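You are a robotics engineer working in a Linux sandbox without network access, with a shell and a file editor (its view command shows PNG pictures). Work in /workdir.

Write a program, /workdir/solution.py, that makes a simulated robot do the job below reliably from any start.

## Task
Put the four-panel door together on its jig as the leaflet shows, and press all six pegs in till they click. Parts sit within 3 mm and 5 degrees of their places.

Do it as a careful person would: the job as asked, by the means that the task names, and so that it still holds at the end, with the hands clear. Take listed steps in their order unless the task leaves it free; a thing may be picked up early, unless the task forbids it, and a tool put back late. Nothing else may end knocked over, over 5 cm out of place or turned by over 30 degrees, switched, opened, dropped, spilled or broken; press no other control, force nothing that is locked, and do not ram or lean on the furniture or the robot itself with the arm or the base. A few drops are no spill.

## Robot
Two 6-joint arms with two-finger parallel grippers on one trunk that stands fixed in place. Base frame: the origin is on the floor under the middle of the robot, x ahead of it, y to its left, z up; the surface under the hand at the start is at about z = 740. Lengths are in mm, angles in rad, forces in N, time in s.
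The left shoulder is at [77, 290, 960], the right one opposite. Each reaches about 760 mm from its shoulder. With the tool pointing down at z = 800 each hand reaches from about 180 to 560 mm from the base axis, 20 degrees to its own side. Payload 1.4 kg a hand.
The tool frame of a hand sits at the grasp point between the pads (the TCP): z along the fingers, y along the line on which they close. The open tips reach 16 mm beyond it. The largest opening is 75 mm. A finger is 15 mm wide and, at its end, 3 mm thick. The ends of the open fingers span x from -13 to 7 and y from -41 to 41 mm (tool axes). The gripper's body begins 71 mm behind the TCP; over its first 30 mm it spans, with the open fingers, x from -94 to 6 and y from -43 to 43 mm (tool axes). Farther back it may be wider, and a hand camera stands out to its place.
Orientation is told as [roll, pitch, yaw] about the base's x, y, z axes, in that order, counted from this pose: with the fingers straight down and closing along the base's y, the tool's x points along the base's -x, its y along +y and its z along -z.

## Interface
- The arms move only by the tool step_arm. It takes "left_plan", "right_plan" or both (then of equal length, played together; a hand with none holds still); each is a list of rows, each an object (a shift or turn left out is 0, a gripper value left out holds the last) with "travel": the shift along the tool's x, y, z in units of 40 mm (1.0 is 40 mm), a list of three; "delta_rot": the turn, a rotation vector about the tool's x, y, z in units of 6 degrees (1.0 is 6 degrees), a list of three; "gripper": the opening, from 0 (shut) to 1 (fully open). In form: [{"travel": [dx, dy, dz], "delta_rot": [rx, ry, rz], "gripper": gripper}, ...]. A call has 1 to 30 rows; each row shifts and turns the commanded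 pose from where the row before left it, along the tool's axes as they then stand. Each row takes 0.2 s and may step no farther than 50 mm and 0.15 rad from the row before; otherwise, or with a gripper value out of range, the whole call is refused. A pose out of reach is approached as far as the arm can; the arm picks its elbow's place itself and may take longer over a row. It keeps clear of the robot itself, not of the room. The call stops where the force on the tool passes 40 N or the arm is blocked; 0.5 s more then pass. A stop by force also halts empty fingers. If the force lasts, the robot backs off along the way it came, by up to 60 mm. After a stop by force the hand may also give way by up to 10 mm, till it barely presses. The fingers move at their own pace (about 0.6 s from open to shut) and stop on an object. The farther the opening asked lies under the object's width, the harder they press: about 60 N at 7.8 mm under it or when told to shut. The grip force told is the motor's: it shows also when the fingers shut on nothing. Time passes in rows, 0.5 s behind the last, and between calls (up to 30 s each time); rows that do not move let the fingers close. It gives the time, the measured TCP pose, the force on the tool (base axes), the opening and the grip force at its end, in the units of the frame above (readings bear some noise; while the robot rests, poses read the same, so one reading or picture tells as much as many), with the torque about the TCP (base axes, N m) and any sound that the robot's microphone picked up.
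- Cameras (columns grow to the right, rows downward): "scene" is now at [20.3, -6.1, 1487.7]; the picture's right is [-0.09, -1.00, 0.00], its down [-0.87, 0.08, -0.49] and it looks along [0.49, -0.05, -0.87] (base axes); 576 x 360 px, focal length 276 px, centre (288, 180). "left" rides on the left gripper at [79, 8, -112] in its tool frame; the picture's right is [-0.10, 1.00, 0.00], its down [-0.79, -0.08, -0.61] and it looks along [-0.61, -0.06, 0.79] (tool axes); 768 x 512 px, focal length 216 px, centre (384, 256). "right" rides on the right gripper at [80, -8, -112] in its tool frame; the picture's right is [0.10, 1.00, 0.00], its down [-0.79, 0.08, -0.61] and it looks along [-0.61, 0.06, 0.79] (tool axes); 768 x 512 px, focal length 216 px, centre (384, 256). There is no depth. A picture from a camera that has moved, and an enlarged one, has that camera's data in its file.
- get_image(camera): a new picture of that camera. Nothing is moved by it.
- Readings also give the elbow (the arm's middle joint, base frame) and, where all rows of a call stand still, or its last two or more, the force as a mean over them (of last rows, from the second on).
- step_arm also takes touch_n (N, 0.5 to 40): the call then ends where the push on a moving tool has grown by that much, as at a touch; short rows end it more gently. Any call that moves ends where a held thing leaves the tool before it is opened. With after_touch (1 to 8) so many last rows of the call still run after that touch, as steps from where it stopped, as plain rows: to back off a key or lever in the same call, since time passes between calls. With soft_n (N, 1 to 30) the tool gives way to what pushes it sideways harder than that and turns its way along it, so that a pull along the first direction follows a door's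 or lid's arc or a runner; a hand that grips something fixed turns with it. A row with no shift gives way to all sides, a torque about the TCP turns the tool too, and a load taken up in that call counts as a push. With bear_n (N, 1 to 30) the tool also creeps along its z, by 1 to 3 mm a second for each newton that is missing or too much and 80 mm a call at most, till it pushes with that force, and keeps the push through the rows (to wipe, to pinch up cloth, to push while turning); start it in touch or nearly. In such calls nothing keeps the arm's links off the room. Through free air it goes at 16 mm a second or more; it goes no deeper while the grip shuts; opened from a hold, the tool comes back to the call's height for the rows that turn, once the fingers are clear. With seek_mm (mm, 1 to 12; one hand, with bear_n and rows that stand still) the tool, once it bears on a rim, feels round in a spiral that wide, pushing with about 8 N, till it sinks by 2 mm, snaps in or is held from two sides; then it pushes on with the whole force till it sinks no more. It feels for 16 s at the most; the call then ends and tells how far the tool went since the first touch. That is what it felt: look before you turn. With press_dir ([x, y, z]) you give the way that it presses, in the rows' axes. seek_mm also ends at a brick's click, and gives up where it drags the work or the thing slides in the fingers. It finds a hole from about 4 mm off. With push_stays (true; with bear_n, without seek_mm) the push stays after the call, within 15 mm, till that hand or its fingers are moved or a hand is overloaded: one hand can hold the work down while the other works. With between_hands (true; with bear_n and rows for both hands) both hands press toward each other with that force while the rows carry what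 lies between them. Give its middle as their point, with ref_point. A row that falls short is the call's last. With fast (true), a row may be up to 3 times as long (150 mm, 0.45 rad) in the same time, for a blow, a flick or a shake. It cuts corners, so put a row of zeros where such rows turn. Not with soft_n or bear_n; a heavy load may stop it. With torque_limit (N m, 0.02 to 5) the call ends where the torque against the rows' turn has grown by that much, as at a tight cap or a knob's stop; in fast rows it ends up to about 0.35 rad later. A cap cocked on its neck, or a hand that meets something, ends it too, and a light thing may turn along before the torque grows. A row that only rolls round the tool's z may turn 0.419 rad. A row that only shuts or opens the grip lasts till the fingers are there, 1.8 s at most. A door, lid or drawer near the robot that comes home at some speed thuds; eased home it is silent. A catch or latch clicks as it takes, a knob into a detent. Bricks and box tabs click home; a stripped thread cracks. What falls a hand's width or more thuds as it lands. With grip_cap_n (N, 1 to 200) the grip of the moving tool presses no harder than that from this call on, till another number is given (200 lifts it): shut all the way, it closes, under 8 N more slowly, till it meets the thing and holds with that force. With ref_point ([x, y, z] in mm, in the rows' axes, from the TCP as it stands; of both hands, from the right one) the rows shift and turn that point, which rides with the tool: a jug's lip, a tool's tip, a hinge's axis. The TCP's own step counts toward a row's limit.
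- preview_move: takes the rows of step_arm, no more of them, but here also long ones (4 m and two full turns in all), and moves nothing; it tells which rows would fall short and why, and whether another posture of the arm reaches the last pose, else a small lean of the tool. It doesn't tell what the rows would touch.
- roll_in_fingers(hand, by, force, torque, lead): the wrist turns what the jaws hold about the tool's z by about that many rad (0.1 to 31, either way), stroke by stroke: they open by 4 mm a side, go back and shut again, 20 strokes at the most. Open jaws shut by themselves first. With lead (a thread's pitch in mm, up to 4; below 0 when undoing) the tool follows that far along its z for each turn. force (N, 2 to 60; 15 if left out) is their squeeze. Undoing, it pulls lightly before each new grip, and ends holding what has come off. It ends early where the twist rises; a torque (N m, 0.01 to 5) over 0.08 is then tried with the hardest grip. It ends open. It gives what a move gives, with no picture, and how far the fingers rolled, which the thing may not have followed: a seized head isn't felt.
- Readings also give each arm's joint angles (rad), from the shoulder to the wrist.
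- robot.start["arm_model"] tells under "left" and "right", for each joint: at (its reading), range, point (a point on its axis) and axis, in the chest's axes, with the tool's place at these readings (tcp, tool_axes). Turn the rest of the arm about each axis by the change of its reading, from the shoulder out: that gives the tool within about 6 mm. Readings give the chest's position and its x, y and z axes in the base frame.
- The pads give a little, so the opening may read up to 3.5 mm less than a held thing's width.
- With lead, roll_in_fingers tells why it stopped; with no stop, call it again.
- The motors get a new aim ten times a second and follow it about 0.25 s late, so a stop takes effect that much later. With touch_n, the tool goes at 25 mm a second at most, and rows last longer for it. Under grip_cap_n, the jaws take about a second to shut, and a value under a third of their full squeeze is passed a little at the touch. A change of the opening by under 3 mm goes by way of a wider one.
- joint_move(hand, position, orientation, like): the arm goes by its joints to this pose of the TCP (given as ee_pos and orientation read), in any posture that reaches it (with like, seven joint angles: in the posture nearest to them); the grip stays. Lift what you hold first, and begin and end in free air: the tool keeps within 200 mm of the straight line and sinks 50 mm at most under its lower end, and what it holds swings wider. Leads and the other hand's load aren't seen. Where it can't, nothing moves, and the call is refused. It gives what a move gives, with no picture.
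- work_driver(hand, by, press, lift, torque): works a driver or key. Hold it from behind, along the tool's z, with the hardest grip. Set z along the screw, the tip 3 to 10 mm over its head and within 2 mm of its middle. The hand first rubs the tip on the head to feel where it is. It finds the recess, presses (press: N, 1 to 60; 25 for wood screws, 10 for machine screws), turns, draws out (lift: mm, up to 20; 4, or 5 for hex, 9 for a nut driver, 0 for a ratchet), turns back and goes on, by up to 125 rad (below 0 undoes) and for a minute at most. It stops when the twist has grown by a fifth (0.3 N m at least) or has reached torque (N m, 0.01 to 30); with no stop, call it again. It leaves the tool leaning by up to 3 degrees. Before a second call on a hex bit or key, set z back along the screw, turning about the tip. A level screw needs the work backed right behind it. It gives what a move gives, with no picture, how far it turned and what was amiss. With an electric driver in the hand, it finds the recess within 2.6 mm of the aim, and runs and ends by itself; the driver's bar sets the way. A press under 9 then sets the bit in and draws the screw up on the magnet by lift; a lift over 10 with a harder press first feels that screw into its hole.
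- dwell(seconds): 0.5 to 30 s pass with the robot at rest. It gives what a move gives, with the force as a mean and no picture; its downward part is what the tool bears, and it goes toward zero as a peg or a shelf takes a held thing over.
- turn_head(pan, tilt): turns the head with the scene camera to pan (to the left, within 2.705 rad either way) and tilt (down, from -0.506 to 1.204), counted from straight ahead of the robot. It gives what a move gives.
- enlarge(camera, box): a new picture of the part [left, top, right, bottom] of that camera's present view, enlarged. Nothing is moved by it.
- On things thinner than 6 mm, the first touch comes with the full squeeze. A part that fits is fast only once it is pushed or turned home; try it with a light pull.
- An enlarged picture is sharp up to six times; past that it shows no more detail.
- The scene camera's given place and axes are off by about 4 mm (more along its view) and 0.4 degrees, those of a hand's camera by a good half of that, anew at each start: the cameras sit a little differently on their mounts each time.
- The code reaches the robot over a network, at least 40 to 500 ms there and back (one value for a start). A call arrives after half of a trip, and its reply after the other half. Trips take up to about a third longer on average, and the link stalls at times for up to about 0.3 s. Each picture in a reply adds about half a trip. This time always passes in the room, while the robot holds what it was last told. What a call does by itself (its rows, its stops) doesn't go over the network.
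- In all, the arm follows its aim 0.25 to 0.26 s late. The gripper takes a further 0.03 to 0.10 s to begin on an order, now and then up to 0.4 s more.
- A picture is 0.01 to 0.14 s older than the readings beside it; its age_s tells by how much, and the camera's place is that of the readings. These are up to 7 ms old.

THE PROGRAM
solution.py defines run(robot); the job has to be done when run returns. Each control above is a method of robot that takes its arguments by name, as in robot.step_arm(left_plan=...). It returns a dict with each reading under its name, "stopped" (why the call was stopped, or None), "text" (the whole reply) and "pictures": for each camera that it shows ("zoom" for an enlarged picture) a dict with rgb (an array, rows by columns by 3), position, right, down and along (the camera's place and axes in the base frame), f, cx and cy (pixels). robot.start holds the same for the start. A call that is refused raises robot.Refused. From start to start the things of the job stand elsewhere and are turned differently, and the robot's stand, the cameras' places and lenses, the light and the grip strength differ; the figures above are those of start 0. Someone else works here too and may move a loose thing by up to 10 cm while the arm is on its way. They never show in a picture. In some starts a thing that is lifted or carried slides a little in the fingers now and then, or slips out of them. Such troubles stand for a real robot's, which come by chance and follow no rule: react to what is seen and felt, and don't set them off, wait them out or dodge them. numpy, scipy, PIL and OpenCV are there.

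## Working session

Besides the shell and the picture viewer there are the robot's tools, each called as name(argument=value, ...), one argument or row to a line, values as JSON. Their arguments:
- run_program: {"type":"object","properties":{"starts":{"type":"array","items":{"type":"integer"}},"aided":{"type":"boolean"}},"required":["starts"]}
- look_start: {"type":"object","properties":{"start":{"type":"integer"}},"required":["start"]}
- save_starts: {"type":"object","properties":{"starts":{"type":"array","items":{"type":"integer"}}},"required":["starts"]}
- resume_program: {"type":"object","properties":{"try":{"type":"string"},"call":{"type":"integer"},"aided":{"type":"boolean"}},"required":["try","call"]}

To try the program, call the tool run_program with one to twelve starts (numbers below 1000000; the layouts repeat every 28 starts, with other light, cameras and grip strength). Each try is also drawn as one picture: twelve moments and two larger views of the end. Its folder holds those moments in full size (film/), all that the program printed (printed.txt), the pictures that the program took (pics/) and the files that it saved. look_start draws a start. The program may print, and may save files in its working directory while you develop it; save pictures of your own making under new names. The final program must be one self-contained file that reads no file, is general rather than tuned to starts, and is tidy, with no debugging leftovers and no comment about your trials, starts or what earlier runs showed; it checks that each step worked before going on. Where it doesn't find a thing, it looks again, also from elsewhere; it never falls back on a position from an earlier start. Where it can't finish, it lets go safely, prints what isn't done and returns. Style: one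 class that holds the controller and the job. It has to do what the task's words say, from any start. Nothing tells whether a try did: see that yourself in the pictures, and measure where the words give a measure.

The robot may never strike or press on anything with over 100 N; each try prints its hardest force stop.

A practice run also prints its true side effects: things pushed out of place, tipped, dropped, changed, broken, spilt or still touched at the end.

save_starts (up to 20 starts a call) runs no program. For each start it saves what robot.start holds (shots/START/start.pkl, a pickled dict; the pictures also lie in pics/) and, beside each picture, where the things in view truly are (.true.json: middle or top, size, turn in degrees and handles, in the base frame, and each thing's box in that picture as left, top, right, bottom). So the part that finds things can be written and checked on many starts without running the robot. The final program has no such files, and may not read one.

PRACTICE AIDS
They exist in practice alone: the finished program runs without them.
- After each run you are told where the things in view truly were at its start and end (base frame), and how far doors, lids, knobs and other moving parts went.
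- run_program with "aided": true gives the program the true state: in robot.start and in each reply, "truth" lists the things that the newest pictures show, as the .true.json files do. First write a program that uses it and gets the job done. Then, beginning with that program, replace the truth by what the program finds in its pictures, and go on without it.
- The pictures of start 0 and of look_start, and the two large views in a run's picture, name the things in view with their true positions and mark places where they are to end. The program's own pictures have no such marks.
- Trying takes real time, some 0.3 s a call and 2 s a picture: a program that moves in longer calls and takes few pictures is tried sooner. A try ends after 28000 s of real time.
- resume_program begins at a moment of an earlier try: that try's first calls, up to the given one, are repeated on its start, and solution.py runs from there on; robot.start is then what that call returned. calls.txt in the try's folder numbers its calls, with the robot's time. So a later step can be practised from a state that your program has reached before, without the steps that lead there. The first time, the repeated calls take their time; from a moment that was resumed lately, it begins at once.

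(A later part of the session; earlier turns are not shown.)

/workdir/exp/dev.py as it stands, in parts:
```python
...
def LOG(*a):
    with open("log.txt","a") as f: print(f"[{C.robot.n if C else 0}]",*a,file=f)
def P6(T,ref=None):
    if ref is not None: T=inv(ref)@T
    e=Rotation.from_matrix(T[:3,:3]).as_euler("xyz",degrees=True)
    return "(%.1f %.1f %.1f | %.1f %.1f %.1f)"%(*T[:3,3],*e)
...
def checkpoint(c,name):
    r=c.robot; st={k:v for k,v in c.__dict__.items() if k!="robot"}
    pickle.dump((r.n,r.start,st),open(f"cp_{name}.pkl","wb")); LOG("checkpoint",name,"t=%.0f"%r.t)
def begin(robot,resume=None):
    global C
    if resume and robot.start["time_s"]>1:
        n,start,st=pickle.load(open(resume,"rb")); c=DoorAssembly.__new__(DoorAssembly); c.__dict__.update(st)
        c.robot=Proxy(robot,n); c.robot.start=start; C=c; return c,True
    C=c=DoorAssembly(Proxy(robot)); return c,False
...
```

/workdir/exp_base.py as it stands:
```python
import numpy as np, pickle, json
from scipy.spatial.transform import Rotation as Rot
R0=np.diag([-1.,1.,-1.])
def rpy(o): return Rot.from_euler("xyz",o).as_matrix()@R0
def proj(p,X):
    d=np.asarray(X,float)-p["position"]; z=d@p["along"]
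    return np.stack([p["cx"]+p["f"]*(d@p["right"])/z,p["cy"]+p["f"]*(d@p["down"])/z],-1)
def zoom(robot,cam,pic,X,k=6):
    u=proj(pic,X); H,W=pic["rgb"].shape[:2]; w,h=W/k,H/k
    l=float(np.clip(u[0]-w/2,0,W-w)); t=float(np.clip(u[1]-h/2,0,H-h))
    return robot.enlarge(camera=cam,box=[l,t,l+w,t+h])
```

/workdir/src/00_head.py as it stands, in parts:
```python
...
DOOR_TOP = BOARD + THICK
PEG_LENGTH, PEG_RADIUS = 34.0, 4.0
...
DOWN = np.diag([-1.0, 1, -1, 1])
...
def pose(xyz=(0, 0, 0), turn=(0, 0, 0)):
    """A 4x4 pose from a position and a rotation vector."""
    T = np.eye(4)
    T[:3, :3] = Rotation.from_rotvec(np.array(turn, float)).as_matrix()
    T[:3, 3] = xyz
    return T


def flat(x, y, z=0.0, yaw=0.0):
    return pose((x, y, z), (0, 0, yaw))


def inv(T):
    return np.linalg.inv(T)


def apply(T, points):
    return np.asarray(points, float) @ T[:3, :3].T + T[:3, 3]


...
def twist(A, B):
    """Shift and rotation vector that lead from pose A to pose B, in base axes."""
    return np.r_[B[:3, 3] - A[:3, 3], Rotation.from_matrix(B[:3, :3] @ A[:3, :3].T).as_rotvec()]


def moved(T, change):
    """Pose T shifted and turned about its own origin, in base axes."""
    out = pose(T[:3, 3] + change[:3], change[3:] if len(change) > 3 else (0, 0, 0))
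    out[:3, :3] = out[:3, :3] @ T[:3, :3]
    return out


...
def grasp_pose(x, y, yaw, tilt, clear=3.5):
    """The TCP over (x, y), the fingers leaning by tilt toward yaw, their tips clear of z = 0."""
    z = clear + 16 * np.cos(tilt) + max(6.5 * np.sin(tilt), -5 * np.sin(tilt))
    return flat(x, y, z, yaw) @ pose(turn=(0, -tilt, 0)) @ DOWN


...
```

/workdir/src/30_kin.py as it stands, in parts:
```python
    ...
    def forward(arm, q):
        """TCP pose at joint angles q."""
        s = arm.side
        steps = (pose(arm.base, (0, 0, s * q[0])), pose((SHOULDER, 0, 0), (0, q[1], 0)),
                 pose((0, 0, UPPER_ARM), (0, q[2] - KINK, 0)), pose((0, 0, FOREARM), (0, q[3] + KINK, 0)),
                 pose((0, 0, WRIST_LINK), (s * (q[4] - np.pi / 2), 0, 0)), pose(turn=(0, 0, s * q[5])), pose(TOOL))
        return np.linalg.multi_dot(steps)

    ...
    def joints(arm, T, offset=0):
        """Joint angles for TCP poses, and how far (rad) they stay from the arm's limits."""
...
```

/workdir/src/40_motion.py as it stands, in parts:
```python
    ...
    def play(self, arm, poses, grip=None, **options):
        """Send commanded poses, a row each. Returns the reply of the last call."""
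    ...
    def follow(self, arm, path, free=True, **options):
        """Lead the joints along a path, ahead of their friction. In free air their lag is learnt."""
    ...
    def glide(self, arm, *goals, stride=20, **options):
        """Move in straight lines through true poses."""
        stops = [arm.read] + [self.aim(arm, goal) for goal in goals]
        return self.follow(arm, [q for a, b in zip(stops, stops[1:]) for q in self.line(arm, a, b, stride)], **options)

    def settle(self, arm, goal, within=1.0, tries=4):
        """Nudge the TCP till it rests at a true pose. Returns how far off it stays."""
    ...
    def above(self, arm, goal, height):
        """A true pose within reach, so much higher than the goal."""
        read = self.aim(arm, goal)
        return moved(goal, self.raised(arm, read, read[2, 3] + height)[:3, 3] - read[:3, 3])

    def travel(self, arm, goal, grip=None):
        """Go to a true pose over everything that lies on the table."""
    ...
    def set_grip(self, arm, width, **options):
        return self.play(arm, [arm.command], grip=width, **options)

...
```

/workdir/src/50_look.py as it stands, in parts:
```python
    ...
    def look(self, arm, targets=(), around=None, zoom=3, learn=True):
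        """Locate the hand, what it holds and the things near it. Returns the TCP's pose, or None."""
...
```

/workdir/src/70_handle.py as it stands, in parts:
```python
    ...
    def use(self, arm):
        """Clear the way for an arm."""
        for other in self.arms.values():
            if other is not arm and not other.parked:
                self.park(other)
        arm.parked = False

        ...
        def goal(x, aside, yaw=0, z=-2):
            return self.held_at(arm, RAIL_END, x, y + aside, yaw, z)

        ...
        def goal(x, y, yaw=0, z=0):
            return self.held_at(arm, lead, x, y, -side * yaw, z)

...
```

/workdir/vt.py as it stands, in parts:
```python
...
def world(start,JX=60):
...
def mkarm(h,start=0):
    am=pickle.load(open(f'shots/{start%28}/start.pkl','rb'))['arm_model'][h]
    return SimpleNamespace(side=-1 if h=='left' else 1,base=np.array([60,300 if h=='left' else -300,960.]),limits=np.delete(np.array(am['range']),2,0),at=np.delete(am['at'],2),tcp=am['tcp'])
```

```bash
cd /workdir && cat exp/dev.py exp/e10.py exp/e12.py exp/e13.py build.py vt.py; cat runs/024_start22/log.txt | cut -c1-250 | tail -70; tail -5 runs/024_start22/calls.txt; ls runs/024_start22 | head -30
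```

```text
import pickle,os,time,sys,json
np.set_printoptions(precision=1,suppress=True,linewidth=200)
class Proxy:
    def __init__(s,r,n=0): s._r=r; s.n=n; s.start=r.start; s.Refused=r.Refused; s.t=0
    def __getattr__(s,k):
        f=getattr(s._r,k)
        def g(**kw):
            s.n+=1; r=f(**kw)
            if r.get("time_s"): s.t=r["time_s"]
            if r.get("stopped"): LOG("STOPPED",r["stopped"])
            i=r["text"].find("sound")
            if i>=0: LOG("SOUND",r["text"][max(i-20,0):i+120].replace("\n"," | "))
            s.last=r
            return r
        return g
C=None; DUMP=False
def LOG(*a):
    with open("log.txt","a") as f: print(f"[{C.robot.n if C else 0}]",*a,file=f)
def P6(T,ref=None):
    if ref is not None: T=inv(ref)@T
    e=Rotation.from_matrix(T[:3,:3]).as_euler("xyz",degrees=True)
    return "(%.1f %.1f %.1f | %.1f %.1f %.1f)"%(*T[:3,3],*e)
def draw(p,res,s=1):
    im=np.clip(255*(p['rgb'][:,:,::-1]/255.)**.8,0,255).astype(np.uint8)
    im=cv2.resize(im,None,fx=s,fy=s,interpolation=cv2.INTER_CUBIC)
    for e in res.edges:
        if e.picture is p:
            for u,tr,er in zip(e.pixel,e.trust,e.error):
                c=(0,255,0) if tr>.2 and abs(er)<2.5*e.noise else (0,0,255) if tr>.2 else (255,128,0)
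                cv2.circle(im,(int(u[0]*s*16-8),int(u[1]*s*16-8)),12,c,-1,cv2.LINE_AA,4)
    return im
def trace(self,what,*a):
    if what=="look":
        arm,pics,res,near,worked,d=a
        LOG("look",arm.name,"ok" if worked else "FAIL",d[:3],np.degrees(d[3:])," ".join(f"{t.kind[:2]}{'*' if t.rides else ''}:{t.found}/{t.shown}" for t in near if t.shown>9 and (t.kind!='peg' or t.rides)))
        if DUMP: pickle.dump(([{k:v for k,v in p.items() if k!='image'} for p in pics],self.gains[arm.name],res.camera,near,arm.mount,arm.width),open(f'l{self.robot.n:04d}.pkl','wb'))
        for k,p in enumerate(pics): cv2.imwrite(f"v{self.robot.n:04d}_{k}.jpg",draw(p,res),[1,85])
    else: LOG(what,*[x.kind[:2]+P6(x.pose,self.jig.pose) if hasattr(x,'kind') else x for x in a])
DoorAssembly.trace=trace
_play=DoorAssembly.play
def play(self,arm,poses,grip=None,**o):
    r=_play(self,arm,poses,grip,**o)
    with open("joints.txt","a") as f: print(self.robot.n,arm.side,int(bool(r["stopped"])),*np.r_[self.joints(arm,arm.command)[0],arm.q,arm.force,r[arm.name+"_moment"],np.delete(r[arm.name+"_joint angles"],2)].round(5).tolist(),file=f)
    return r
DoorAssembly.play=play
def checkpoint(c,name):
    r=c.robot; st={k:v for k,v in c.__dict__.items() if k!="robot"}
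    pickle.dump((r.n,r.start,st),open(f"cp_{name}.pkl","wb")); LOG("checkpoint",name,"t=%.0f"%r.t)
def begin(robot,resume=None):
    global C
    if resume and robot.start["time_s"]>1:
        n,start,st=pickle.load(open(resume,"rb")); c=DoorAssembly.__new__(DoorAssembly); c.__dict__.update(st)
        c.robot=Proxy(robot,n); c.robot.start=start; C=c; return c,True
    C=c=DoorAssembly(Proxy(robot)); return c,False
def true_world(c):
    s=int(os.getcwd().split("start")[-1].split("_")[0])%28; T={}
    for cam in ('scene','left','right'):
        for t in json.load(open(f'/workdir/shots/{s}/pics/000_{cam}.true.json'))['things']: T[(t['name'],tuple(t['centre']))]=t
    tr=list(T.values()); pg=min([t for t in tr if 'peg' in t['name']],key=lambda t:t['centre'][0])['centre']
    c.jig=thing('jig',flat(pg[0]+151,pg[1]+194,740)); c.things=[c.jig,thing('rack',flat(pg[0]+90,pg[1],740),RESTING)]
    c.things+=[thing('peg',flat(pg[0]+36*k,pg[1],744),RESTING*(1,1,0,0,0,0)) for k in range(6)]
    for t in tr:
        kind={'end rail':'rail','lock rail':'rail','short muntin':'muntin','raised panel':'panel','loose door stile':'stile'}.get(t['name'])
        if kind:
            o=thing(kind,flat(*t['centre'][:2],740,np.radians(t['yaw'])+(-np.pi/2 if kind=='rail' else np.pi/2)),RESTING); o.name=t['name']; o.groove=int(o.name=='end rail'); c.things.append(o)
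def grasp_at(x,y,yaw,tilt,clear=3):
    z=clear+16*np.cos(tilt)+max(6.5*np.sin(tilt),-5*np.sin(tilt))
    return flat(x,y,z,yaw)@pose(turn=(0,-tilt,0))@DOWN
def run(robot):
    c,res=begin(robot,RESUME)
    if not res:
        true_world(c)
        for b in c.arms.values(): c.calibrate(b)
        for a in c.arms.values():
            c.use(a); c.travel(a,c.jig.pose@grasp_pose(-110,-90*a.side,0,.4,100)); c.look(a)
    for k,slot in enumerate(SLOTS[:9]):
        if k<sum(t.placed for t in c.things): continue
        LOG("=====",slot); t0=time.process_time()
        a=c.bring(slot); part=a.held
        if slot[0]=="rail":
            c.enter_rail(a,slot); c.look(a,[part]); c.trace("left",part)
        else:
            c.enter_between_rails(a,slot); c.push_home(part,slot)
        part.placed=True; LOG("cpu",time.process_time()-t0)
        checkpoint(c,str(k))
RESUME=None; DUMP=True
def fix_old(c):
    r=np.r_[[1.5/4]*3,[1/6]*3,JOINT_OFFSET/.01,[1.5]*3,np.ones(6),1.5,1.5,1,1,2,1]
    for a in c.arms.values():
        for l in a.looks: l.basis=l.basis*r
    for t in c.things:
        if t.doubt is not None: t.doubt=np.diag(t.doubt)
def survey_door(c,a,x=-95,z=70):
    c.use(a); c.travel(a,c.jig.pose@grasp_pose(x,0,0,.2,z),grip=75); c.look(a,c.rails())
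    LOG("tips",[c.on_jig(r,(-RAIL_END,0,0))[:2] for r in c.rails()],"front",[c.on_jig(r,(65,0,0))[:2] for r in c.rails()])
def run(robot):
    c,res=begin(robot,"/workdir/runs/022_start22/cp_8.pkl"); fix_old(c)
    L,R=c.arms["left"],c.arms["right"]; rails=c.rails()
    survey_door(c,R); survey_door(c,L); survey_door(c,L,-60,100); survey_door(c,L,-130,50)
    for s in (1,-1):
        y=c.on_jig(rails[1+s],(-42,0,0))[1]
        c.push(np.array([-98.,y+s*28]),np.array([-98.,s*(110.5+16.85+3.3-2)]),[rails[1+s]])
        survey_door(c,L if s>0 else R)
    checkpoint(c,"9")
    a=c.bring(SLOTS[9]); 
    c.travel(a,c.held_at(a,17,-142,0,0,25)); c.look(a,rails)
    c.glide(a,c.held_at(a,17,-140,0,0,0),stride=5); c.look(a,rails); c.trace("stile",a.held,*rails)
    checkpoint(c,"10")
DUMP=True
def run(robot):
    c,res=begin(robot,"/workdir/runs/023_start22/cp_9.pkl")
    rails=c.rails()
    a=c.bring(SLOTS[9]); part=a.held
    c.enter_stile(a)
    checkpoint(c,"10")
    c.push(np.array([-168.,0]),np.array([-127.7-20+10,0]),[part])
    part.pose=c.jig.pose@flat(-127.7,0,BOARD); part.placed=True
    a=c.arms["left"]; c.use(a); c.travel(a,c.jig.pose@grasp_pose(-95,0,0,.2,70),grip=75); c.look(a,[part]+rails); c.trace("end",part,*rails)
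    checkpoint(c,"11")
DUMP=True
import sys,glob
s="".join(open(f).read()+("\n\n" if '00_' in f else "") for f in sorted(glob.glob('src/[0-8]*.py')))
tail=open('exp/dev.py').read()+open(sys.argv[1]).read() if len(sys.argv)>1 else open('src/90_run.py').read()
open('solution.py','w').write(s.rstrip('\n')+"\n\n\n"+tail)
compile(open('solution.py').read(),'solution.py','exec')
# offline vision harness
from tools import *
import importlib, types, time
def make(frags=('20_vision','30_kin'),head=None):
    src=(head or open('src/00_head.py').read())+"\nclass V:\n"+"".join(open(f'src/{f}.py').read() for f in frags)
    m=types.ModuleType('m'); exec(compile(src,'vsrc','exec'),m.__dict__); return m
m=make(); V=m.V(); globals().update({k:v for k,v in m.__dict__.items() if not k.startswith('__') and k!='V'})
def thing(kind,T,doubt=None,rides=False): return SimpleNamespace(kind=kind,pose=T,doubt=None if doubt is None else (np.diag(np.array(doubt,float)) if np.ndim(doubt)==1 else doubt),rides=rides)
LOOSE=[1,1,0,0,0,.02]
def truth(start):
    T={}
    for c in ('scene','left','right'):
        for t in json.load(open(f'shots/{start%28}/pics/000_{c}.true.json'))['things']: T[(t['name'],tuple(t['centre']))]=t
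    return list(T.values())
def world(start,JX=60):
    tr=truth(start); out=[]
    pg=min([t for t in tr if 'peg' in t['name']],key=lambda t:t['centre'][0])['centre']
    jx,jy=pg[0]+91+JX,pg[1]+194
    out.append(thing('jig',flat(jx,jy,740)))
    out.append(thing('rack',flat(pg[0]+90,pg[1],740),LOOSE))
    for k in range(6): out.append(thing('peg',flat(pg[0]+36*k,pg[1],744),[1,1,0,0,0,0]))
    for t in tr:
        kind={'end rail':'rail','lock rail':'rail','short muntin':'muntin','raised panel':'panel','loose door stile':'stile'}.get(t['name'])
        if kind:
            yaw=np.radians(t['yaw'])+(-np.pi/2 if kind=='rail' else np.pi/2)
            o=thing(kind,flat(*t['centre'][:2],740,yaw),LOOSE); o.name=t['name']; out.append(o)
    return out
def gripper(T,w):
    return [thing('finger',T@pose((0,w/2,0)),rides=True),thing('finger',T@np.diag([1,-1,1,1.])@pose((0,w/2,0)),rides=True),thing('palm',T.copy(),rides=True)]
def prep(p,gain=None):
    p['image']=p['rgb'].astype(np.float32)*(V.colour_cast(p['rgb']) if gain is None else gain); return p
def draw(p,res,s=2):
    im=cv2.resize(p['rgb'][:,:,::-1],None,fx=s,fy=s,interpolation=cv2.INTER_CUBIC)
    for e in res.edges:
        if e.picture is p:
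            for u,tr,er in zip(e.pixel,e.trust,e.error):
                c=(0,255,0) if tr>.2 and abs(er)<2.5*e.noise else (0,0,255) if tr>.2 else (255,128,0)
                cv2.circle(im,(int(u[0]*s*16-8),int(u[1]*s*16-8)),16,c,-1,cv2.LINE_AA,4)
    return im
def mkarm(h,start=0):
    am=pickle.load(open(f'shots/{start%28}/start.pkl','rb'))['arm_model'][h]
    return SimpleNamespace(side=-1 if h=='left' else 1,base=np.array([60,300 if h=='left' else -300,960.]),limits=np.delete(np.array(am['range']),2,0),at=np.delete(am['at'],2),tcp=am['tcp'])
[261] route ('stile', -127.7, 0) 8.666666666666666 left [476.3 204.2] [ 0.   0.  20.7] [ 0.   0.3 -1. ] (array([310., 150.]), np.float64(2.617993877991493))
[264] look left ok [-0.5 -0.   0.1] [-0.1  0.2  0.1] ji:327/367 ra:58/65 ra:93/100 mu:25/27 pa:33/42 pa:10/14 mu:29/42 pa:26/26 pa:26/49 st:134/134
[266] look left ok [-0.  -0.1 -0.3] [ 0.  -0.2  0.1] ji:245/289 ra:17/27 ra:86/94 mu:23/23 pa:37/43 mu:23/25 pa:28/42 pa:26/49 st:135/135
[270] look left ok [0.1 0.6 1.2] [ 0.  -0.1  0.2] ji:247/294 ra:12/19 ra:90/95 mu:23/23 pa:35/38 mu:18/18 pa:40/43 pa:48/69 st:93/95
[273] look left ok [ 0.5 -0.2 -1.2] [-0.1 -0.1  0.1] ji:26/94 ra:49/58 ra:47/68 pa:45/74 mu:3/41 pa:49/77 st*:80/94
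[277] look left ok [-0.1  0.2 -0.9] [ 0.  -0.2  0. ] ji:37/107 ra:49/59 ra:48/72 mu:10/10 pa:46/55 mu:5/41 pa:25/52 st:121/135
[277] route ('stile', -127.7, 0) 4.333333333333333 left [308.6 151.5] [ 0.  30.  20.7] [-0.  -0.3 -1. ] False
[280] look left ok [ 1.6  0.9 -0.6] [0.  0.2 0.1] ji:263/288 ra:58/67 ra:72/82 mu:31/33 pa:14/14 pa:24/32 mu:11/12 pa:38/39 pa:39/69 st:129/158
[282] look left ok [-0.2  1.  -0.6] [-0.  0. -0.] ji:225/245 ra:42/55 ra:39/80 mu:27/27 pa:39/39 pa:53/92 st:145/164
[285] look left ok [ 0.3 -0.2  0.4] [-0.1 -0.  -0.3] ji:191/211 ra:27/40 ra:65/80 mu:25/27 pa:33/34 pa:38/77 st:84/111
[287] look left ok [-0.1  0.8 -1.6] [ 0.2 -0.1 -0. ] ji:237/248 ra:23/25 ra:40/60 ra:41/71 mu:25/27 pa:44/45 mu:23/23 pa:27/29 pa:18/46 st*:86/114
[289] look left ok [ 0.5 -0.7  0.6] [-0.1 -0.2 -0.1] ji:209/232 ra:21/24 ra:27/36 ra:55/70 mu:25/26 pa:42/43 mu:23/23 pa:27/29 pa:20/45 st*:78/113
[292] look left ok [-0.1  0.4  0.1] [-0.  0.  0.] ji:218/258 ra:19/19 ra:15/19 ra:40/69 mu:25/27 pa:39/40 mu:21/21 pa:27/29 pa:17/49 st*:69/108
[292]   at -1 0 0 [3.2 0.  1. ] st(-154.1 -0.0 8.9 | -0.0 -0.0 3.9)
[294] look left ok [-0.4  0.4  0. ] [-0.   0.  -0.1] ji:220/261 ra:18/18 ra:14/16 ra:39/73 mu:25/27 pa:36/37 mu:18/18 pa:27/29 pa:14/51 st*:73/108
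[294] tapped -1 [ 9.4 -0.   0.4] st(-147.8 -0.1 8.6 | 0.1 0.2 3.9)
[296] look left ok [-0.7  0.7  0.2] [0.  0.1 0.1] ji:240/271 ra:18/18 ra:13/14 ra:38/53 mu:25/27 pa:35/36 mu:17/17 pa:27/29 pa:2/48 st*:78/104
[296]   at 0 0 0 [ 6.1 -1.   1. ] st(-143.5 -1.3 8.9 | -0.2 -0.3 3.7)
[298] look left ok [-0.4  0.8 -0.2] [0.  0.1 0.1] ji:232/271 ra:18/18 ra:13/14 ra:38/54 mu:25/27 pa:35/36 mu:17/17 pa:27/29 pa:1/42 st*:75/105
[298]   at 0 0 0.8004725706248623 [ 6.1 -1.   0.6] st(-143.5 -1.2 8.4 | -0.2 -0.3 3.7)
[300] look left ok [-0.6  0.4  0.2] [0.  0.1 0.1] ji:232/271 ra:18/18 ra:13/14 ra:38/55 mu:25/27 pa:35/36 mu:17/17 pa:27/29 pa:3/49 st*:75/106
[300]   at 0 0 1.5640867906728926 [ 6.1 -0.9  0.7] st(-143.5 -1.2 8.5 | -0.3 -0.7 3.7)
[302] look left ok [-0.5  0.   0.1] [-0.  0.  0.] ji:231/270 ra:18/18 ra:12/13 ra:40/74 mu:23/26 pa:34/36 mu:17/17 pa:26/29 pa:4/47 st*:73/108
[302]   at 0 0 2.322307917773659 [4.6 0.7 0.4] st(-145.1 0.5 8.3 | -0.3 -0.2 3.5)
[304] look left ok [-0.3  0.6  0.1] [-0.   0.   0.1] ji:236/272 ra:17/17 ra:11/12 ra:35/58 mu:24/27 pa:33/34 mu:15/15 pa:27/29 pa:0/38 st*:81/107
[304] tapped 0 [9.  0.9 0.5] st(-140.6 0.8 8.5 | -0.1 0.0 3.4)
[306] look left ok [0.  0.9 0.1] [0.  0.1 0.2] ji:238/273 ra:18/18 ra:12/13 ra:33/56 mu:24/27 pa:34/35 mu:16/16 pa:27/28 pa:0/37 st*:84/107
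[306]   at 1 0 0 [2.7 1.4 0.6] st(-141.5 0.8 8.7 | 0.0 0.3 2.9)
[308] look left ok [0.  1.  0.2] [ 0.  -0.   0.1] ji:232/271 ra:18/18 ra:12/13 ra:30/50 mu:24/26 pa:32/34 mu:16/16 pa:26/27 pa:2/36 st*:80/107
[308]   at 1 0 -1.1115814326798386 [ 5.1 -0.4  0.5] st(-139.3 -0.9 8.5 | -0.0 -0.1 2.7)
[310] look left ok [-0.9  0.5  0.1] [0.  0.1 0.1] ji:239/271 ra:19/19 ra:6/10 ra:14/15 ra:29/44 mu:24/27 pa:37/38 mu:18/18 pa:16/26 pa:0/19 st*:85/107
[310] tapped 1 [ 9.2 -1.   0.6] st(-139.5 -1.0 8.6 | -0.0 0.0 0.6)
[312] checkpoint 10 t=708
[312] push left (np.float64(-1.5707963267948966), np.float64(0.2)) 1.1666666666666665
[314] look left ok [-0.4  1.5  0.4] [-0.2  0.1  0. ] ji:206/251 ra:29/53 ra:16/28 ra:33/41 ra:12/12 mu:26/26 pa:18/25 pa:15/29 mu:25/25 pa:18/50 st:32/64
[319] look left ok [-0.5 -0.3 -0.2] [ 0.1 -0.1 -0. ] ji:301/307 ra:104/105 ra:14/32 ra:46/49 ra:33/33 mu:26/32 mu:19/20 pa:0/14 st:145/173
[319] end st(-127.8 -0.3 8.0 | 0.0 0.0 -0.0) ra(-56.0 -111.9 8.0 | 0.0 0.0 -1.0) ra(-55.8 -0.1 8.0 | 0.0 0.0 0.4) ra(-56.1 112.6 8.0 | 0.0 0.0 0.6)
[319] checkpoint 11 t=726
315 716.3 s step_arm
316 718.9 s step_arm
317 721.4 s step_arm
318 726.1 s step_arm
319 726.5 s get_image
calls.txt
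cp_10.pkl
cp_11.pkl
film
film.png
joints.txt
l0264.pkl
l0266.pkl
l0270.pkl
l0273.pkl
l0277.pkl
l0280.pkl
l0282.pkl
l0285.pkl
l0287.pkl
l0289.pkl
l0292.pkl
l0294.pkl
l0296.pkl
l0298.pkl
l0300.pkl
l0302.pkl
l0304.pkl
l0306.pkl
l0308.pkl
l0310.pkl
l0314.pkl
l0319.pkl
log.txt
pics
```

```bash
cd /workdir && cat tools.py; cat exp/e9.py; ls shots/22 shots/22/pics; cat shots/22/pics/*scene*.true.json | head -80
```

```text
import numpy as np, cv2, json, glob, os
def montage(paths, cols, out, scale=1.0, labels=None):
    ims=[cv2.imread(p) if isinstance(p,str) else p for p in paths]
    ims=[cv2.resize(i,None,fx=scale,fy=scale,interpolation=cv2.INTER_AREA if scale<1 else cv2.INTER_CUBIC) for i in ims]
    h=max(i.shape[0] for i in ims); w=max(i.shape[1] for i in ims)
    rows=(len(ims)+cols-1)//cols
    M=np.zeros((rows*h,cols*w,3),np.uint8)
    for k,i in enumerate(ims):
        r,c=divmod(k,cols); M[r*h:r*h+i.shape[0],c*w:c*w+i.shape[1]]=i
        if labels: cv2.putText(M,str(labels[k]),(c*w+4,r*h+16),0,0.55,(0,255,255),2)
    cv2.imwrite(out,M)
def load(path):
    p=json.load(open(path[:-4]+'.json')); p={k:(np.array(v) if isinstance(v,list) else v) for k,v in p.items()}
    p['rgb']=cv2.imread(path)[:,:,::-1].copy(); return p
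def proj(p,X):
    d=np.asarray(X,float)-p["position"]; z=d@p["along"]
    return np.stack([p["cx"]+p["f"]*(d@p["right"])/z,p["cy"]+p["f"]*(d@p["down"])/z],-1)
def back(p,u,z):
    u=np.asarray(u,float)
    d=p['along']+((u[...,0:1]-p['cx'])*p['right']+(u[...,1:2]-p['cy'])*p['down'])/p['f']
    return p['position']+d*((z-p['position'][2])/d[...,2:3])
def ortho(p,z,x0,x1,y0,y1,s=4,grid=10,gain=1.5):
    ys=np.arange(y1,y0,-1/s); xs=np.arange(x1,x0,-1/s)
    X,Y=np.meshgrid(xs,ys,indexing='ij'); u=proj(p,np.stack([X,Y,np.full_like(X,z)],-1)).astype(np.float32)-0.5
    im=cv2.remap(p['rgb'][:,:,::-1].copy(),u[...,0],u[...,1],cv2.INTER_CUBIC)
    im=np.clip(im*gain,0,255).astype(np.uint8)
    for x in range(int(np.ceil(x0/grid))*grid,int(x1),grid):
        r=int(round((x1-x)*s)); cv2.putText(im,str(x),(0,r),0,.35,(0,255,255),1)
        for y in range(int(np.ceil(y0/grid))*grid,int(y1),grid):
            c=int(round((y1-y)*s)); cv2.circle(im,(c,r),1,(255,255,0),-1)
    for y in range(int(np.ceil(y0/grid))*grid,int(y1),grid*2):
        c=int(round((y1-y)*s)); cv2.putText(im,str(y),(c-8,10),0,.35,(0,255,255),1)
    return im
import pickle
from exp_base import rpy
def camT(p):
    T=np.eye(4); T[:3,:3]=np.stack([p['right'],p['down'],p['along']],1); T[:3,3]=p['position']; return T
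def mount(start,h):
    d=pickle.load(open(f'shots/{start}/start.pkl','rb')); T=np.eye(4); T[:3,:3]=rpy(d[h+'_orientation']); T[:3,3]=d[h+'_ee_pos']
    return np.linalg.inv(T)@camT(d['pictures'][h])
def poke(arm,p,lean,roll):
    az=np.arctan2(*(p[:2]-arm.base[:2])[::-1])
    T=flat(0,0,0,az)@pose(turn=(0,-lean,0))@DOWN@flat(0,0,0,roll)
    tips=apply(T,[(x,y,16) for x in(-5,6.5) for y in(-3.2,3.2)])
    T[:3,3]=p-np.r_[tips[:,:2].mean(0),tips[:,2].min()]
    return T
def run(robot):
    c,res=begin(robot); a=c.arms["right"]
    true_world(c); c.calibrate(a)
    c.travel(a,c.jig.pose@grasp_pose(-90,-90,0,.4,100),grip=0); c.look(a)
    part=max([t for t in c.things if t.kind in("muntin","panel") and t.pose[1,3]>-300],key=lambda t:t.pose[0,3])
    def best(p,top):
        off=inv(a.read)@c.tool(a)
        for lean in np.arange(.2,1.1,.05):
            for roll in (0,.8,-.8,1.3,-1.3,1.57,-1.57):
                T=poke(a,p,lean,roll); r=c.joints(a,T@inv(off))[1]
                low=apply(T,[(x,s*y,z) for s in(-1,1) for x,y,z in((98,28,-97),(113,28,-117),(-94,43,-71),(6,43,-71))])[:,2].min()-740
                if r>.1 and low>top: return lean,roll
    def see(tag):
        c.look(a,[part]); LOG(tag,P6(part.pose),"tip",apply(c.tool(a),[0,0,16]),a.force)
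    for depth,d in ((6,(0,-40)),(14,(0,-40))):
        p=part.pose[:3,3]+(0,0,17.8); lr=best(p,45); LOG("lean roll",lr)
        P=lambda d:poke(a,p+d,*lr)
        c.travel(a,P((0,0,45))); see("hover"); p=part.pose[:3,3]+(0,0,17.8)
        c.glide(a,P((0,0,12))); see("near"); p=part.pose[:3,3]+(0,0,17.8)
        c.glide(a,P((0,0,-depth)),stride=5,free=False); see("press")
        old=part.pose
        c.glide(a,P((*d,-depth)),stride=5,free=False); 
        part.pose=moved(old,np.r_[d,0]); see("dragged")
        if not c.seen(part): part.pose=old; see("stay?")
        c.glide(a,P((*d,25)),stride=10,free=False); see("up")
shots/22:
pics
start.pkl

shots/22/pics:
000_left.json
000_left.png
000_left.true.json
000_right.json
000_right.png
000_right.true.json
000_scene.json
000_scene.png
000_scene.true.json
{"time_s": 0.0, "things": [{"name": "end rail", "centre": [535.0, 273.0, 749.0], "size": [34.0, 154.0, 18.0], "yaw": 88.0, "tilt": 0, "foot_top_z": [740.0, 758.0], "box": [222, 93, 239, 131]}, {"name": "lock rail", "centre": [502.0, 481.0, 749.0], "size": [34.0, 154.0, 18.0], "yaw": 62.0, "tilt": 0, "foot_top_z": [740.0, 758.0], "box": [153, 98, 189, 132]}, {"name": "end rail", "centre": [444.0, 364.0, 749.0], "size": [34.0, 154.0, 18.0], "yaw": -86.0, "tilt": 0, "foot_top_z": [740.0, 758.0], "box": [191, 112, 208, 152]}, {"name": "short muntin", "centre": [295.0, -58.0, 749.0], "size": [89.0, 22.0, 18.0], "yaw": -30.0, "tilt": 0, "foot_top_z": [740.0, 758.0], "box": [311, 173, 332, 197]}, {"name": "raised panel", "centre": [326.0, -279.0, 749.0], "size": [89.0, 55.0, 18.0], "yaw": 10.0, "tilt": 0, "foot_top_z": [740.0, 758.0], "box": [382, 169, 406, 197]}, {"name": "raised panel", "centre": [581.0, -527.0, 749.0], "size": [89.0, 55.0, 18.0], "yaw": 102.0, "tilt": 0, "foot_top_z":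 [740.0, 758.0], "box": [449, 113, 480, 129]}, {"name": "short muntin", "centre": [591.0, -282.0, 749.0], "size": [89.0, 22.0, 18.0], "yaw": -67.0, "tilt": 0, "foot_top_z": [740.0, 758.0], "box": [379, 106, 404, 119]}, {"name": "raised panel", "centre": [444.0, -329.0, 749.0], "size": [89.0, 55.0, 18.0], "yaw": 156.0, "tilt": 0, "foot_top_z": [740.0, 758.0], "box": [395, 137, 420, 165]}, {"name": "raised panel", "centre": [569.0, -401.0, 749.0], "size": [89.0, 55.0, 18.0], "yaw": -2.0, "tilt": 0, "foot_top_z": [740.0, 758.0], "box": [418, 109, 436, 133]}, {"name": "loose door stile", "centre": [476.0, 204.0, 749.0], "size": [258.0, 34.0, 18.0], "yaw": -174.0, "tilt": 0, "foot_top_z": [740.0, 758.0], "box": [240, 134, 252, 163]}, {"name": "walnut peg", "centre": [406.0, -194.0, 761.0], "size": [8.0, 8.0, 34.0], "yaw": -90.0, "tilt": 0, "foot_top_z": [744.0, 778.0]}, {"name": "walnut peg", "centre": [442.0, -194.0, 761.0], "size": [8.0, 8.0, 34.0], "yaw": -90.0, "tilt": 0, "foot_top_z": [744.0, 778.0]}, {"name": "walnut peg", "centre": [478.0, -194.0, 761.0], "size": [8.0, 8.0, 34.0], "yaw": -90.0, "tilt": 0, "foot_top_z": [744.0, 778.0]}, {"name": "walnut peg", "centre": [514.0, -194.0, 761.0], "size": [8.0, 8.0, 34.0], "yaw": -90.0, "tilt": 0, "foot_top_z": [744.0, 778.0]}, {"name": "walnut peg", "centre": [550.0, -194.0, 761.0], "size": [8.0, 8.0, 34.0], "yaw": -90.0, "tilt": 0, "foot_top_z": [744.0, 778.0]}, {"name": "door jig", "centre": [497.0, 0.0, 756.0], "size": [300.0, 229.0, 33.0], "yaw": -90.0, "tilt": 0, "foot_top_z": [740.0, 773.0], "box": [259, 96, 353, 164]}]}
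```

View /workdir/runs/024_start22/v0319_0.jpg

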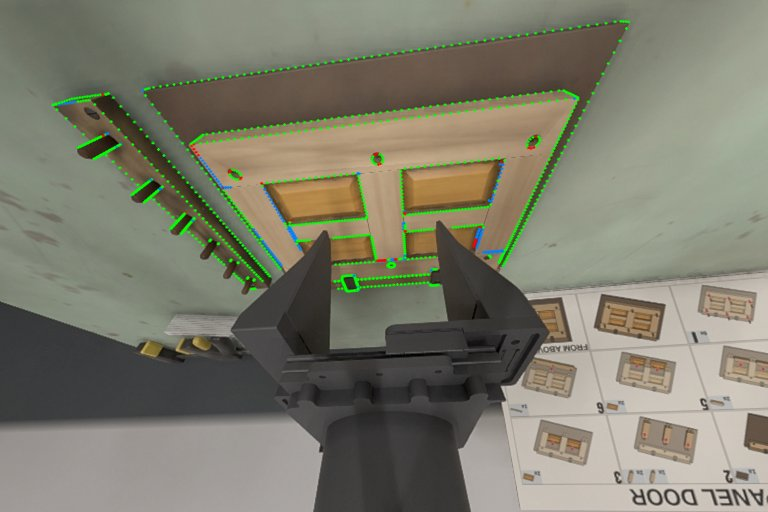

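```bash
cd /workdir && ls tmp | head -100; ls runs; ls exp
```

```text
cal.pkl
cal2.pkl
groups.pkl
m.png
m1.png
m2.png
003_start0
004_start0
005_start0
006_start0
007_start0
008_start0
008_start3
008_start6
008_start9
009_start0
009_start1
010_start0
011_start0
012_start0
013_start0
014_start0
014_start1
015_start0
015_start1
016_start0
016_start1
017_start0
018_start0
019_start0
019_start5
020_start12
020_start6
021_start12
022_start12
022_start16
022_start22
023_start22
024_start22
dev.py
e1.py
e10.py
e11.py
e12.py
e13.py
e2.py
e3.py
e4.py
e5.py
e6.py
e7.py
e8.py
e9.py
```

```bash
cd /workdir && cat > t17.py <<'E'
from vt import *
arms={h:mkarm(h) for h in('left','right')}
js=sorted({tuple(world(s)[0].pose[:2,3]) for s in range(28)})
print([(j,[s for s in range(28) if tuple(world(s)[0].pose[:2,3])==j]) for j in js])
def mintilt(arm,p,z,room=.1):
    az=np.arctan2(*(np.array(p)-arm.base[:2])[::-1])
    for t in np.arange(0,1.2,.05):
        T=flat(*p,z,az)@grasp_pose(0,0,0,t,0)
        T=moved(T,np.r_[np.array(p)-apply(T,(0,0,10))[:2],0])
        if V.joints(arm,T)[1]>room and V.joints(arm,moved(T,[0,0,22]))[1]>room: return round(float(t),2)
    return None
for j in js:
    print(j)
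    for h,a in arms.items():
        print('  ',h,'pegs',[mintilt(a,(j[0]-151+36*k,j[1]-194),767) for k in range(6)],'holes',[mintilt(a,(j[0]+x,j[1]+y),771) for x in(9.3,-120.7) for y in(112,0,-112)])
E
python3 t17.py
```

```text
[((np.float64(557.0), np.float64(-100.0)), [18, 21, 27]), ((np.float64(557.0), np.float64(-50.0)), [1]), ((np.float64(557.0), np.float64(0.0)), [0, 2, 3, 4, 5, 6, 7, 9, 12, 15, 16, 17, 22, 23, 24, 25, 26]), ((np.float64(557.0), np.float64(50.0)), [10, 20]), ((np.float64(557.0), np.float64(100.0)), [8, 19]), ((np.float64(607.0), np.float64(-50.0)), [13]), ((np.float64(607.0), np.float64(0.0)), [14]), ((np.float64(607.0), np.float64(50.0)), [11])]
(np.float64(557.0), np.float64(-100.0))
   left pegs [0.9, 1.0, 1.15, None, None, None] holes [0.45, 0.75, 1.1, 0.05, 0.35, 0.7]
   right pegs [0.0, 0.0, 0.0, 0.0, 0.1, 0.25] holes [0.5, 0.3, 0.2, 0.1, 0.0, 0.0]
(np.float64(557.0), np.float64(-50.0))
   left pegs [0.7, 0.8, 0.9, 1.05, None, None] holes [0.4, 0.6, 0.9, 0.0, 0.2, 0.55]
   right pegs [0.0, 0.0, 0.0, 0.0, 0.1, 0.25] holes [0.65, 0.4, 0.25, 0.25, 0.0, 0.0]
(np.float64(557.0), np.float64(0.0))
   left pegs [0.55, 0.65, 0.75, 0.85, 0.95, 1.1] holes [0.3, 0.5, 0.75, 0.0, 0.05, 0.4]
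   right pegs [0.0, 0.0, 0.0, 0.0, 0.15, 0.3] holes [0.75, 0.5, 0.3, 0.4, 0.05, 0.0]
(np.float64(557.0), np.float64(50.0))
   left pegs [0.4, 0.5, 0.6, 0.7, 0.8, 0.9] holes [0.25, 0.4, 0.65, 0.0, 0.0, 0.25]
   right pegs [0.0, 0.0, 0.0, 0.05, 0.2, 0.35] holes [0.9, 0.6, 0.4, 0.55, 0.2, 0.0]
(np.float64(557.0), np.float64(100.0))
   left pegs [0.25, 0.35, 0.45, 0.55, 0.65, 0.8] holes [0.2, 0.3, 0.5, 0.0, 0.0, 0.1]
   right pegs [0.0, 0.0, 0.0, 0.15, 0.25, 0.4] holes [1.1, 0.75, 0.45, 0.7, 0.35, 0.05]
(np.float64(607.0), np.float64(-50.0))
   left pegs [0.85, 0.95, 1.1, None, None, None] holes [0.55, 0.8, 1.1, 0.1, 0.35, 0.65]
   right pegs [0.0, 0.0, 0.05, 0.2, 0.3, 0.45] holes [0.8, 0.6, 0.45, 0.4, 0.15, 0.0]
(np.float64(607.0), np.float64(0.0))
   left pegs [0.65, 0.75, 0.9, 1.0, None, None] holes [0.5, 0.65, 0.95, 0.0, 0.25, 0.5]
   right pegs [0.0, 0.0, 0.05, 0.2, 0.35, 0.5] holes [0.95, 0.65, 0.5, 0.5, 0.25, 0.0]
(np.float64(607.0), np.float64(50.0))
   left pegs [0.5, 0.6, 0.7, 0.85, 1.0, 1.15] holes [0.45, 0.6, 0.8, 0.0, 0.15, 0.4]
   right pegs [0.0, 0.0, 0.1, 0.25, 0.4, 0.55] holes [1.1, 0.8, 0.55, 0.65, 0.35, 0.1]
```

```bash
cd /workdir && cat > exp/e14.py <<'E'
KJ=np.array([80,80,80,10,10,10.])*1e3
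def peg_grasp(tilt):
    T=pose(turn=(0,-tilt,0))@DOWN
    return moved(T,(0,0,PEG_LENGTH-4)-apply(T,(.5,0,8)))
def radial(a,p): return flat(*p,np.arctan2(*(p[:2]-a.base[:2])[::-1]))
def jac(c,a,q,point):
    h=c.forward(a,q)@pose(point)
    return np.array([twist(h,c.forward(a,q+d)@pose(point)) for d in np.eye(6)*1e-4]).T*1e4
def run(robot):
    c,res=begin(robot,"/workdir/runs/024_start22/cp_11.pkl")
    a=c.arms["right"]; c.use(a)
    pegs=[t for t in c.things if t.kind=="peg"]
    for peg,hole,tilt in ((pegs[5],(9.3,-112),.3),):
        g=peg_grasp(tilt); at=lambda: radial(a,peg.pose[:3,3])@g
        c.travel(a,c.above(a,at(),50),grip=24); c.look(a,[peg])
        c.glide(a,c.above(a,at(),16)); c.look(a,[peg],around=peg.pose[:3,3]+(0,0,25))
        c.glide(a,at(),stride=6); LOG("settle",c.settle(a,at(),1.0,3))
        c.set_grip(a,0,grip_cap_n=40); LOG("width",a.width,c.robot.last["right_grip_force"])
        tool=c.look(a,[peg],around=peg.pose[:3,3]+(0,0,25))
        peg.pose=radial(a,peg.pose[:3,3]); a.held,peg.rides,a.grasp=peg,True,inv(tool)@peg.pose
        LOG("grasp",P6(inv(a.grasp)),P6(g))
        c.glide(a,moved(tool,[0,0,30]),stride=4,free=False); LOG(a.force)
        c.look(a,around=apply(c.tool(a),(0,0,22)),zoom=4); LOG("grasp",P6(inv(a.grasp)))
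        H=apply(c.jig.pose,(*hole,DOOR_TOP)); goal=lambda z: radial(a,H+(0,0,z))@inv(a.grasp)
        c.travel(a,goal(25)); c.look(a,around=H+(0,0,12),zoom=4); LOG("grasp",P6(inv(a.grasp)))
        c.glide(a,goal(6),stride=6); c.look(a,around=H+(0,0,8),zoom=5); LOG("grasp",P6(inv(a.grasp)),"peg",peg.pose[:3,3]-H)
        c.glide(a,goal(2),stride=3); LOG("settle",c.settle(a,goal(2),.5,4)); c.look(a,around=H+(0,0,8),zoom=5); LOG("peg",peg.pose[:3,3]-H)
        checkpoint(c,"a")
        for F in (3,6,10,15,20,25,30):
            J=jac(c,a,a.q,(0,0,20)); q=a.q+(J[:3].T@(0,0,-F))/KJ
            r=c.follow.__self__.play(a,[c.forward(a,q+a.lag[(q>a.q).astype(int),np.arange(6)]*.7)]*2)
            c.look(a,around=H+(0,0,8),zoom=5,learn=False); LOG("F",F,a.force,"peg",peg.pose[:3,3]-H,P6(peg.pose),P6(inv(a.grasp)),"read",P6(a.read))
        LOG(c.robot.last["text"]); LOG(r["text"])
        c.play(a,[a.read]); c.set_grip(a,20); c.glide(a,moved(c.tool(a),[0,0,40]),free=False)
DUMP=False
E
python3 build.py exp/e14.py
```

```text
(no output)
```

resume_program(
  try="024_start22",
  call=319,
)

```text
start 22: the program ran to its end; ended at 806 s after 53 calls; force stops 0; side effects: none; picture: runs/025_start22/film.png
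truly, at the start (base frame, mm): end rail middle [535.0, 273.0, 749.0], turned 88.0 degrees; lock rail middle [502.0, 481.0, 749.0], turned 62.0 degrees; end rail middle [444.0, 364.0, 749.0], turned -86.0 degrees; short muntin middle [295.0, -58.0, 749.0], turned -30.0 degrees; raised panel middle [326.0, -279.0, 749.0], turned 10.0 degrees; raised panel middle [581.0, -527.0, 749.0], turned 102.0 degrees; short muntin middle [591.0, -282.0, 749.0], turned -67.0 degrees; raised panel middle [444.0, -329.0, 749.0], turned 156.0 degrees; raised panel middle [569.0, -401.0, 749.0], turned -2.0 degrees; loose door stile middle [476.0, 204.0, 749.0], turned -174.0 degrees; walnut peg middle [406.0, -194.0, 761.0], turned -90.0 degrees; walnut peg middle [442.0, -194.0, 761.0], turned -90.0 degrees; walnut peg middle [478.0, -194.0, 761.0], turned -90.0 degrees; walnut peg middle [514.0, -194.0, 761.0], turned -90.0 degrees; walnut peg middle [550.0, -194.0, 761.0], turned -90.0 degrees; door jig middle [497.0, 0.0, 756.0], turned -90.0 degrees
truly, at the end (base frame, mm): end rail middle [500.0, -114.0, 758.0], turned 91.0 degrees; lock rail middle [500.0, -1.0, 758.0], turned 91.0 degrees; end rail middle [500.0, 111.0, 758.0], turned -89.0 degrees; short muntin middle [501.0, 55.0, 758.0], turned -90.0 degrees; raised panel middle [534.0, -56.0, 758.0], turned 90.0 degrees; raised panel middle [468.0, -57.0, 758.0], turned -89.0 degrees; short muntin middle [501.0, -57.0, 758.0], turned 90.0 degrees; raised panel middle [533.0, 56.0, 758.0], turned -90.0 degrees; raised panel middle [468.0, 55.0, 758.0], turned 90.0 degrees; loose door stile middle [428.0, -2.0, 758.0], turned -90.0 degrees; walnut peg middle [406.0, -194.0, 761.0], turned -90.0 degrees; walnut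 peg middle [442.0, -194.0, 761.0], turned -90.0 degrees; walnut peg middle [478.0, -194.0, 761.0], turned -90.0 degrees; walnut peg middle [514.0, -194.0, 761.0], turned -90.0 degrees; walnut peg middle [550.0, -194.0, 761.0], turned -90.0 degrees; walnut peg middle [585.0, -195.0, 761.0], turned -109.0 degrees
```

```bash
cd /workdir && cut -c1-260 runs/025_start22/log.txt; ls runs/025_start22/*.jpg | tr '\n' ' '
```

```text
[322] look right ok [0.9 1.5 0.8] [0.1 0.2 0.1] ji:359/394 ra:36/36 ra:43/48 ra:16/17 mu:28/35 pa:0/19 pa:3/19 mu:24/25 pa:9/18
[325] look right ok [ 0.5 -0.1  0.3] [ 0.  0. -0.] ji:418/501 ra:69/69 ra:29/57 ra:11/11 mu:18/18 pa:0/25 mu:23/24 pa:17/20
[329] settle 0.9918491743814638
[330] width 0.0 31.1
[332] look right ok [ 0.  -0.3 -0.8] [-0.1  0.  -0.1] ji:389/480 ra:59/59 ra:26/50 ra:11/11 pa:3/26 mu:22/22 pa:13/13
[332] grasp (-2.3 -0.4 36.9 | -179.9 17.1 179.9) (-1.9 0.0 37.8 | 180.0 17.2 180.0)
[333] [-0.5  0.2 -0.6]
[335] look right ok [ 0.2 -0.3 -0.2] [ 0.1  0.  -0. ] ji:366/458 ra:61/61 pe*:9/50 ra:25/49 ra:11/11 mu:18/18 pa:1/24 mu:23/24 pa:13/20
[335] grasp (-2.3 -0.4 36.9 | -179.9 17.1 179.9)
[338] look right ok [-0.4 -0.3 -1.4] [-0.2  0.1 -0.1] ji:470/498 ra:49/49 pe*:0/50 ra:72/75 ra:23/25 ra:34/34 mu:25/25 pa:3/10 mu:26/39 pa:19/26 pa:18/28 st:45/49
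[338] grasp (-2.3 -0.4 36.9 | -179.9 17.1 179.9)
[341] look right ok [-0.3  0.5  0.8] [0. 0. 0.] ji:421/448 ra:46/46 pe*:11/80 ra:67/68 ra:23/26 ra:34/34 mu:24/24 pa:5/29 mu:25/29 pa:16/20 pa:4/28 st:26/29
[341] grasp (-2.3 -0.4 36.9 | -179.9 17.1 179.9) peg [-0.8  1.2  4.6]
[346] settle 2.7608395507693575
[348] look right ok [ 0.4 -0.1 -0.1] [-0.1  0.   0.1] ji:408/436 ra:44/44 pe*:15/60 ra:68/72 ra:23/25 ra:33/38 mu:24/24 pa:6/29 mu:25/28 pa:18/20 pa:20/27 st:15/19
[348] peg [-0.7 -1.5 -0.3]
[348] checkpoint a t=772
[351] look right ok [0.3 0.1 0.8] [ 0.1 -0.2 -0.1] ji:376/401 ra:43/44 pe*:15/38 ra:70/75 ra:23/25 ra:34/39 mu:23/24 pa:0/27 mu:27/28 pa:17/20 pa:5/27 st:24/30
[351] F 3 [-0.5 -0.2  0.5] peg [-6.8 -4.  -6.1] (559.5 -116.0 759.7 | -0.1 2.0 20.1) (-2.3 -0.4 36.9 | -179.9 17.1 179.9) read (557.8 -116.0 798.2 | -178.0 15.1 -158.5)
[354] look right ok [ 0.6 -0.2  0.4] [ 0.  -0.1 -0.2] ji:340/354 ra:39/44 ra:73/78 ra:23/24 ra:33/35 mu:23/24 pa:0/15 pa:2/28 mu:29/30 pa:17/21 pa:23/28 st:46/86
[354] F 6 [4.  2.9 5.1] peg [-18.1  -7.6 -20.3] (548.2 -119.6 745.5 | 0.1 4.3 20.1) (-2.3 -0.4 36.9 | -179.9 17.1 179.9) read (548.0 -119.1 783.9 | -178.2 12.8 -158.6)
[357] look right ok [ 1.6 -0.1  2.2] [ 0.1 -0.4 -0.1] ji:346/363 ra:39/44 ra:72/80 ra:22/32 ra:33/35 mu:23/24 pa:0/16 pa:1/28 mu:28/29 pa:17/21 pa:20/28 st:43/88
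[357] F 10 [ 1.7  0.3 11.8] peg [-19.1  -7.9 -22.5] (547.2 -119.9 743.3 | 0.1 4.3 20.0) (-2.3 -0.4 36.9 | -179.9 17.1 179.9) read (546.9 -118.9 781.9 | -178.2 12.8 -158.6)
[360] look right ok [ 2.4 -0.1  3.1] [ 0.2 -0.5 -0.2] ji:347/365 ra:40/44 ra:68/71 ra:22/24 ra:33/35 mu:23/24 pa:0/16 pa:2/27 mu:26/28 pa:18/21 pa:22/28 st:25/88
[360] F 15 [ 0.9  0.3 16.6] peg [-20.2  -7.9 -23.4] (546.1 -119.9 742.4 | 0.2 4.4 20.1) (-2.3 -0.4 36.9 | -179.9 17.1 179.9) read (546.1 -119.3 780.9 | -178.3 12.6 -158.6)
[363] look right ok [3.9 0.3 5.3] [ 0.3 -0.9 -0.2] ji:344/364 ra:39/43 ra:64/64 ra:22/22 ra:33/36 mu:23/24 pa:32/55 mu:24/26 pa:18/21 pa:24/52 st:12/93
[363] F 20 [ 1.7  0.4 21.7] peg [-22.2  -8.5 -25.5] (544.1 -120.5 740.3 | 0.2 4.7 20.1) (-2.3 -0.4 36.9 | -179.9 17.1 179.9) read (544.1 -119.5 778.7 | -178.3 12.3 -158.6)
[366] look right ok [ 4.1 -0.   6.3] [ 0.4 -1.1 -0.4] ji:296/357 ra:34/44 ra:64/66 ra:23/23 ra:32/35 mu:16/24 pa:0/14 pa:6/27 mu:16/26 pa:18/21 pa:21/28 st:17/100
[366] F 25 [ 0.2  0.7 26.5] peg [-23.3  -8.1 -26.7] (543.0 -120.1 739.1 | 0.4 4.7 20.1) (-2.3 -0.4 36.9 | -179.9 17.1 179.9) read (543.2 -119.5 777.4 | -178.5 12.3 -158.6)
[367] STOPPED stopped in row 2 (right hand): the arm was blocked (hand on something outside); the commanded pose is now the measured one
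[369] look right ok [ 1.4 -1.3  0.6] [ 0.2 -0.1 -0.3] ji:357/371 ra:39/43 ra:73/81 ra:23/25 ra:33/35 mu:23/24 pa:0/16 pa:1/28 mu:28/29 pa:18/21 pa:24/28 st:44/87
[369] F 30 [0.7 0.3 3.3] peg [-18.3  -6.5 -20.5] (548.0 -118.5 745.3 | 0.4 3.6 20.1) (-2.3 -0.4 36.9 | -179.9 17.1 179.9) read (547.7 -118.8 783.6 | -178.5 13.4 -158.7)
[369] 5.00 times; it has an f, cx and cy of its own
[369] time_s: 799.2
left_ee_pos: [186.6, 515.2, 1000.0]
left_orientation: [-0.021, 0.014, -0.018]
left_wrist_force: [0.6, -0.6, 0.0]
left_moment: [0.01, 0.0, 0.01]
left_gripper_width: 75.0
left_grip_force: 0.2
left_joint angles: [-0.899, 0.031, 0.0, 1.717, 1.417, 1.569, -0.916]
left_elbow: [80.0, 322.0, 1220.5]
right_ee_pos: [547.7, -118.8, 783.6]
right_orientation: [-0.026, -0.234, 0.372]
right_wrist_force: [0.7, 0.3, 3.3]
right_moment: [0.01, 0.0, 0.01]
right_gripper_width: 0.0
right_grip_force: 31.6
right_joint angles: [0.365, 1.134, 0.0, 0.853, 0.92, 1.595, -0.007]
right_elbow: [303.2, -208.3, 1072.1]
right joints allow a turn about the tool's z of: [2.094, -2.094]
chest position: [-0.2, -0.0, 960.1]
chest axes: [[1.0, 0.0, 0.0001], [0.0, 1.0, 0.0], [-0.0001, 0.0, 1.0]]
head pan, tilt: [0.115, 1.199]
stops so far: 1
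stopped in row 2 (right hand): the arm was blocked (hand on something outside); the commanded pose is now the measured one
runs/025_start22/v0322_0.jpg runs/025_start22/v0325_0.jpg runs/025_start22/v0325_1.jpg runs/025_start22/v0332_0.jpg runs/025_start22/v0332_1.jpg runs/025_start22/v0335_0.jpg runs/025_start22/v0335_1.jpg runs/025_start22/v0338_0.jpg runs/025_start22/v0338_1.jpg runs/025_start22/v0341_0.jpg runs/025_start22/v0341_1.jpg runs/025_start22/v0348_0.jpg runs/025_start22/v0348_1.jpg runs/025_start22/v0351_0.jpg runs/025_start22/v0351_1.jpg runs/025_start22/v0354_0.jpg runs/025_start22/v0354_1.jpg runs/025_start22/v0357_0.jpg runs/025_start22/v0357_1.jpg runs/025_start22/v0360_0.jpg runs/025_start22/v0360_1.jpg runs/025_start22/v0363_0.jpg runs/025_start22/v0363_1.jpg runs/025_start22/v0366_0.jpg runs/025_start22/v0366_1.jpg runs/025_start22/v0369_0.jpg runs/025_start22/v0369_1.jpg 
```

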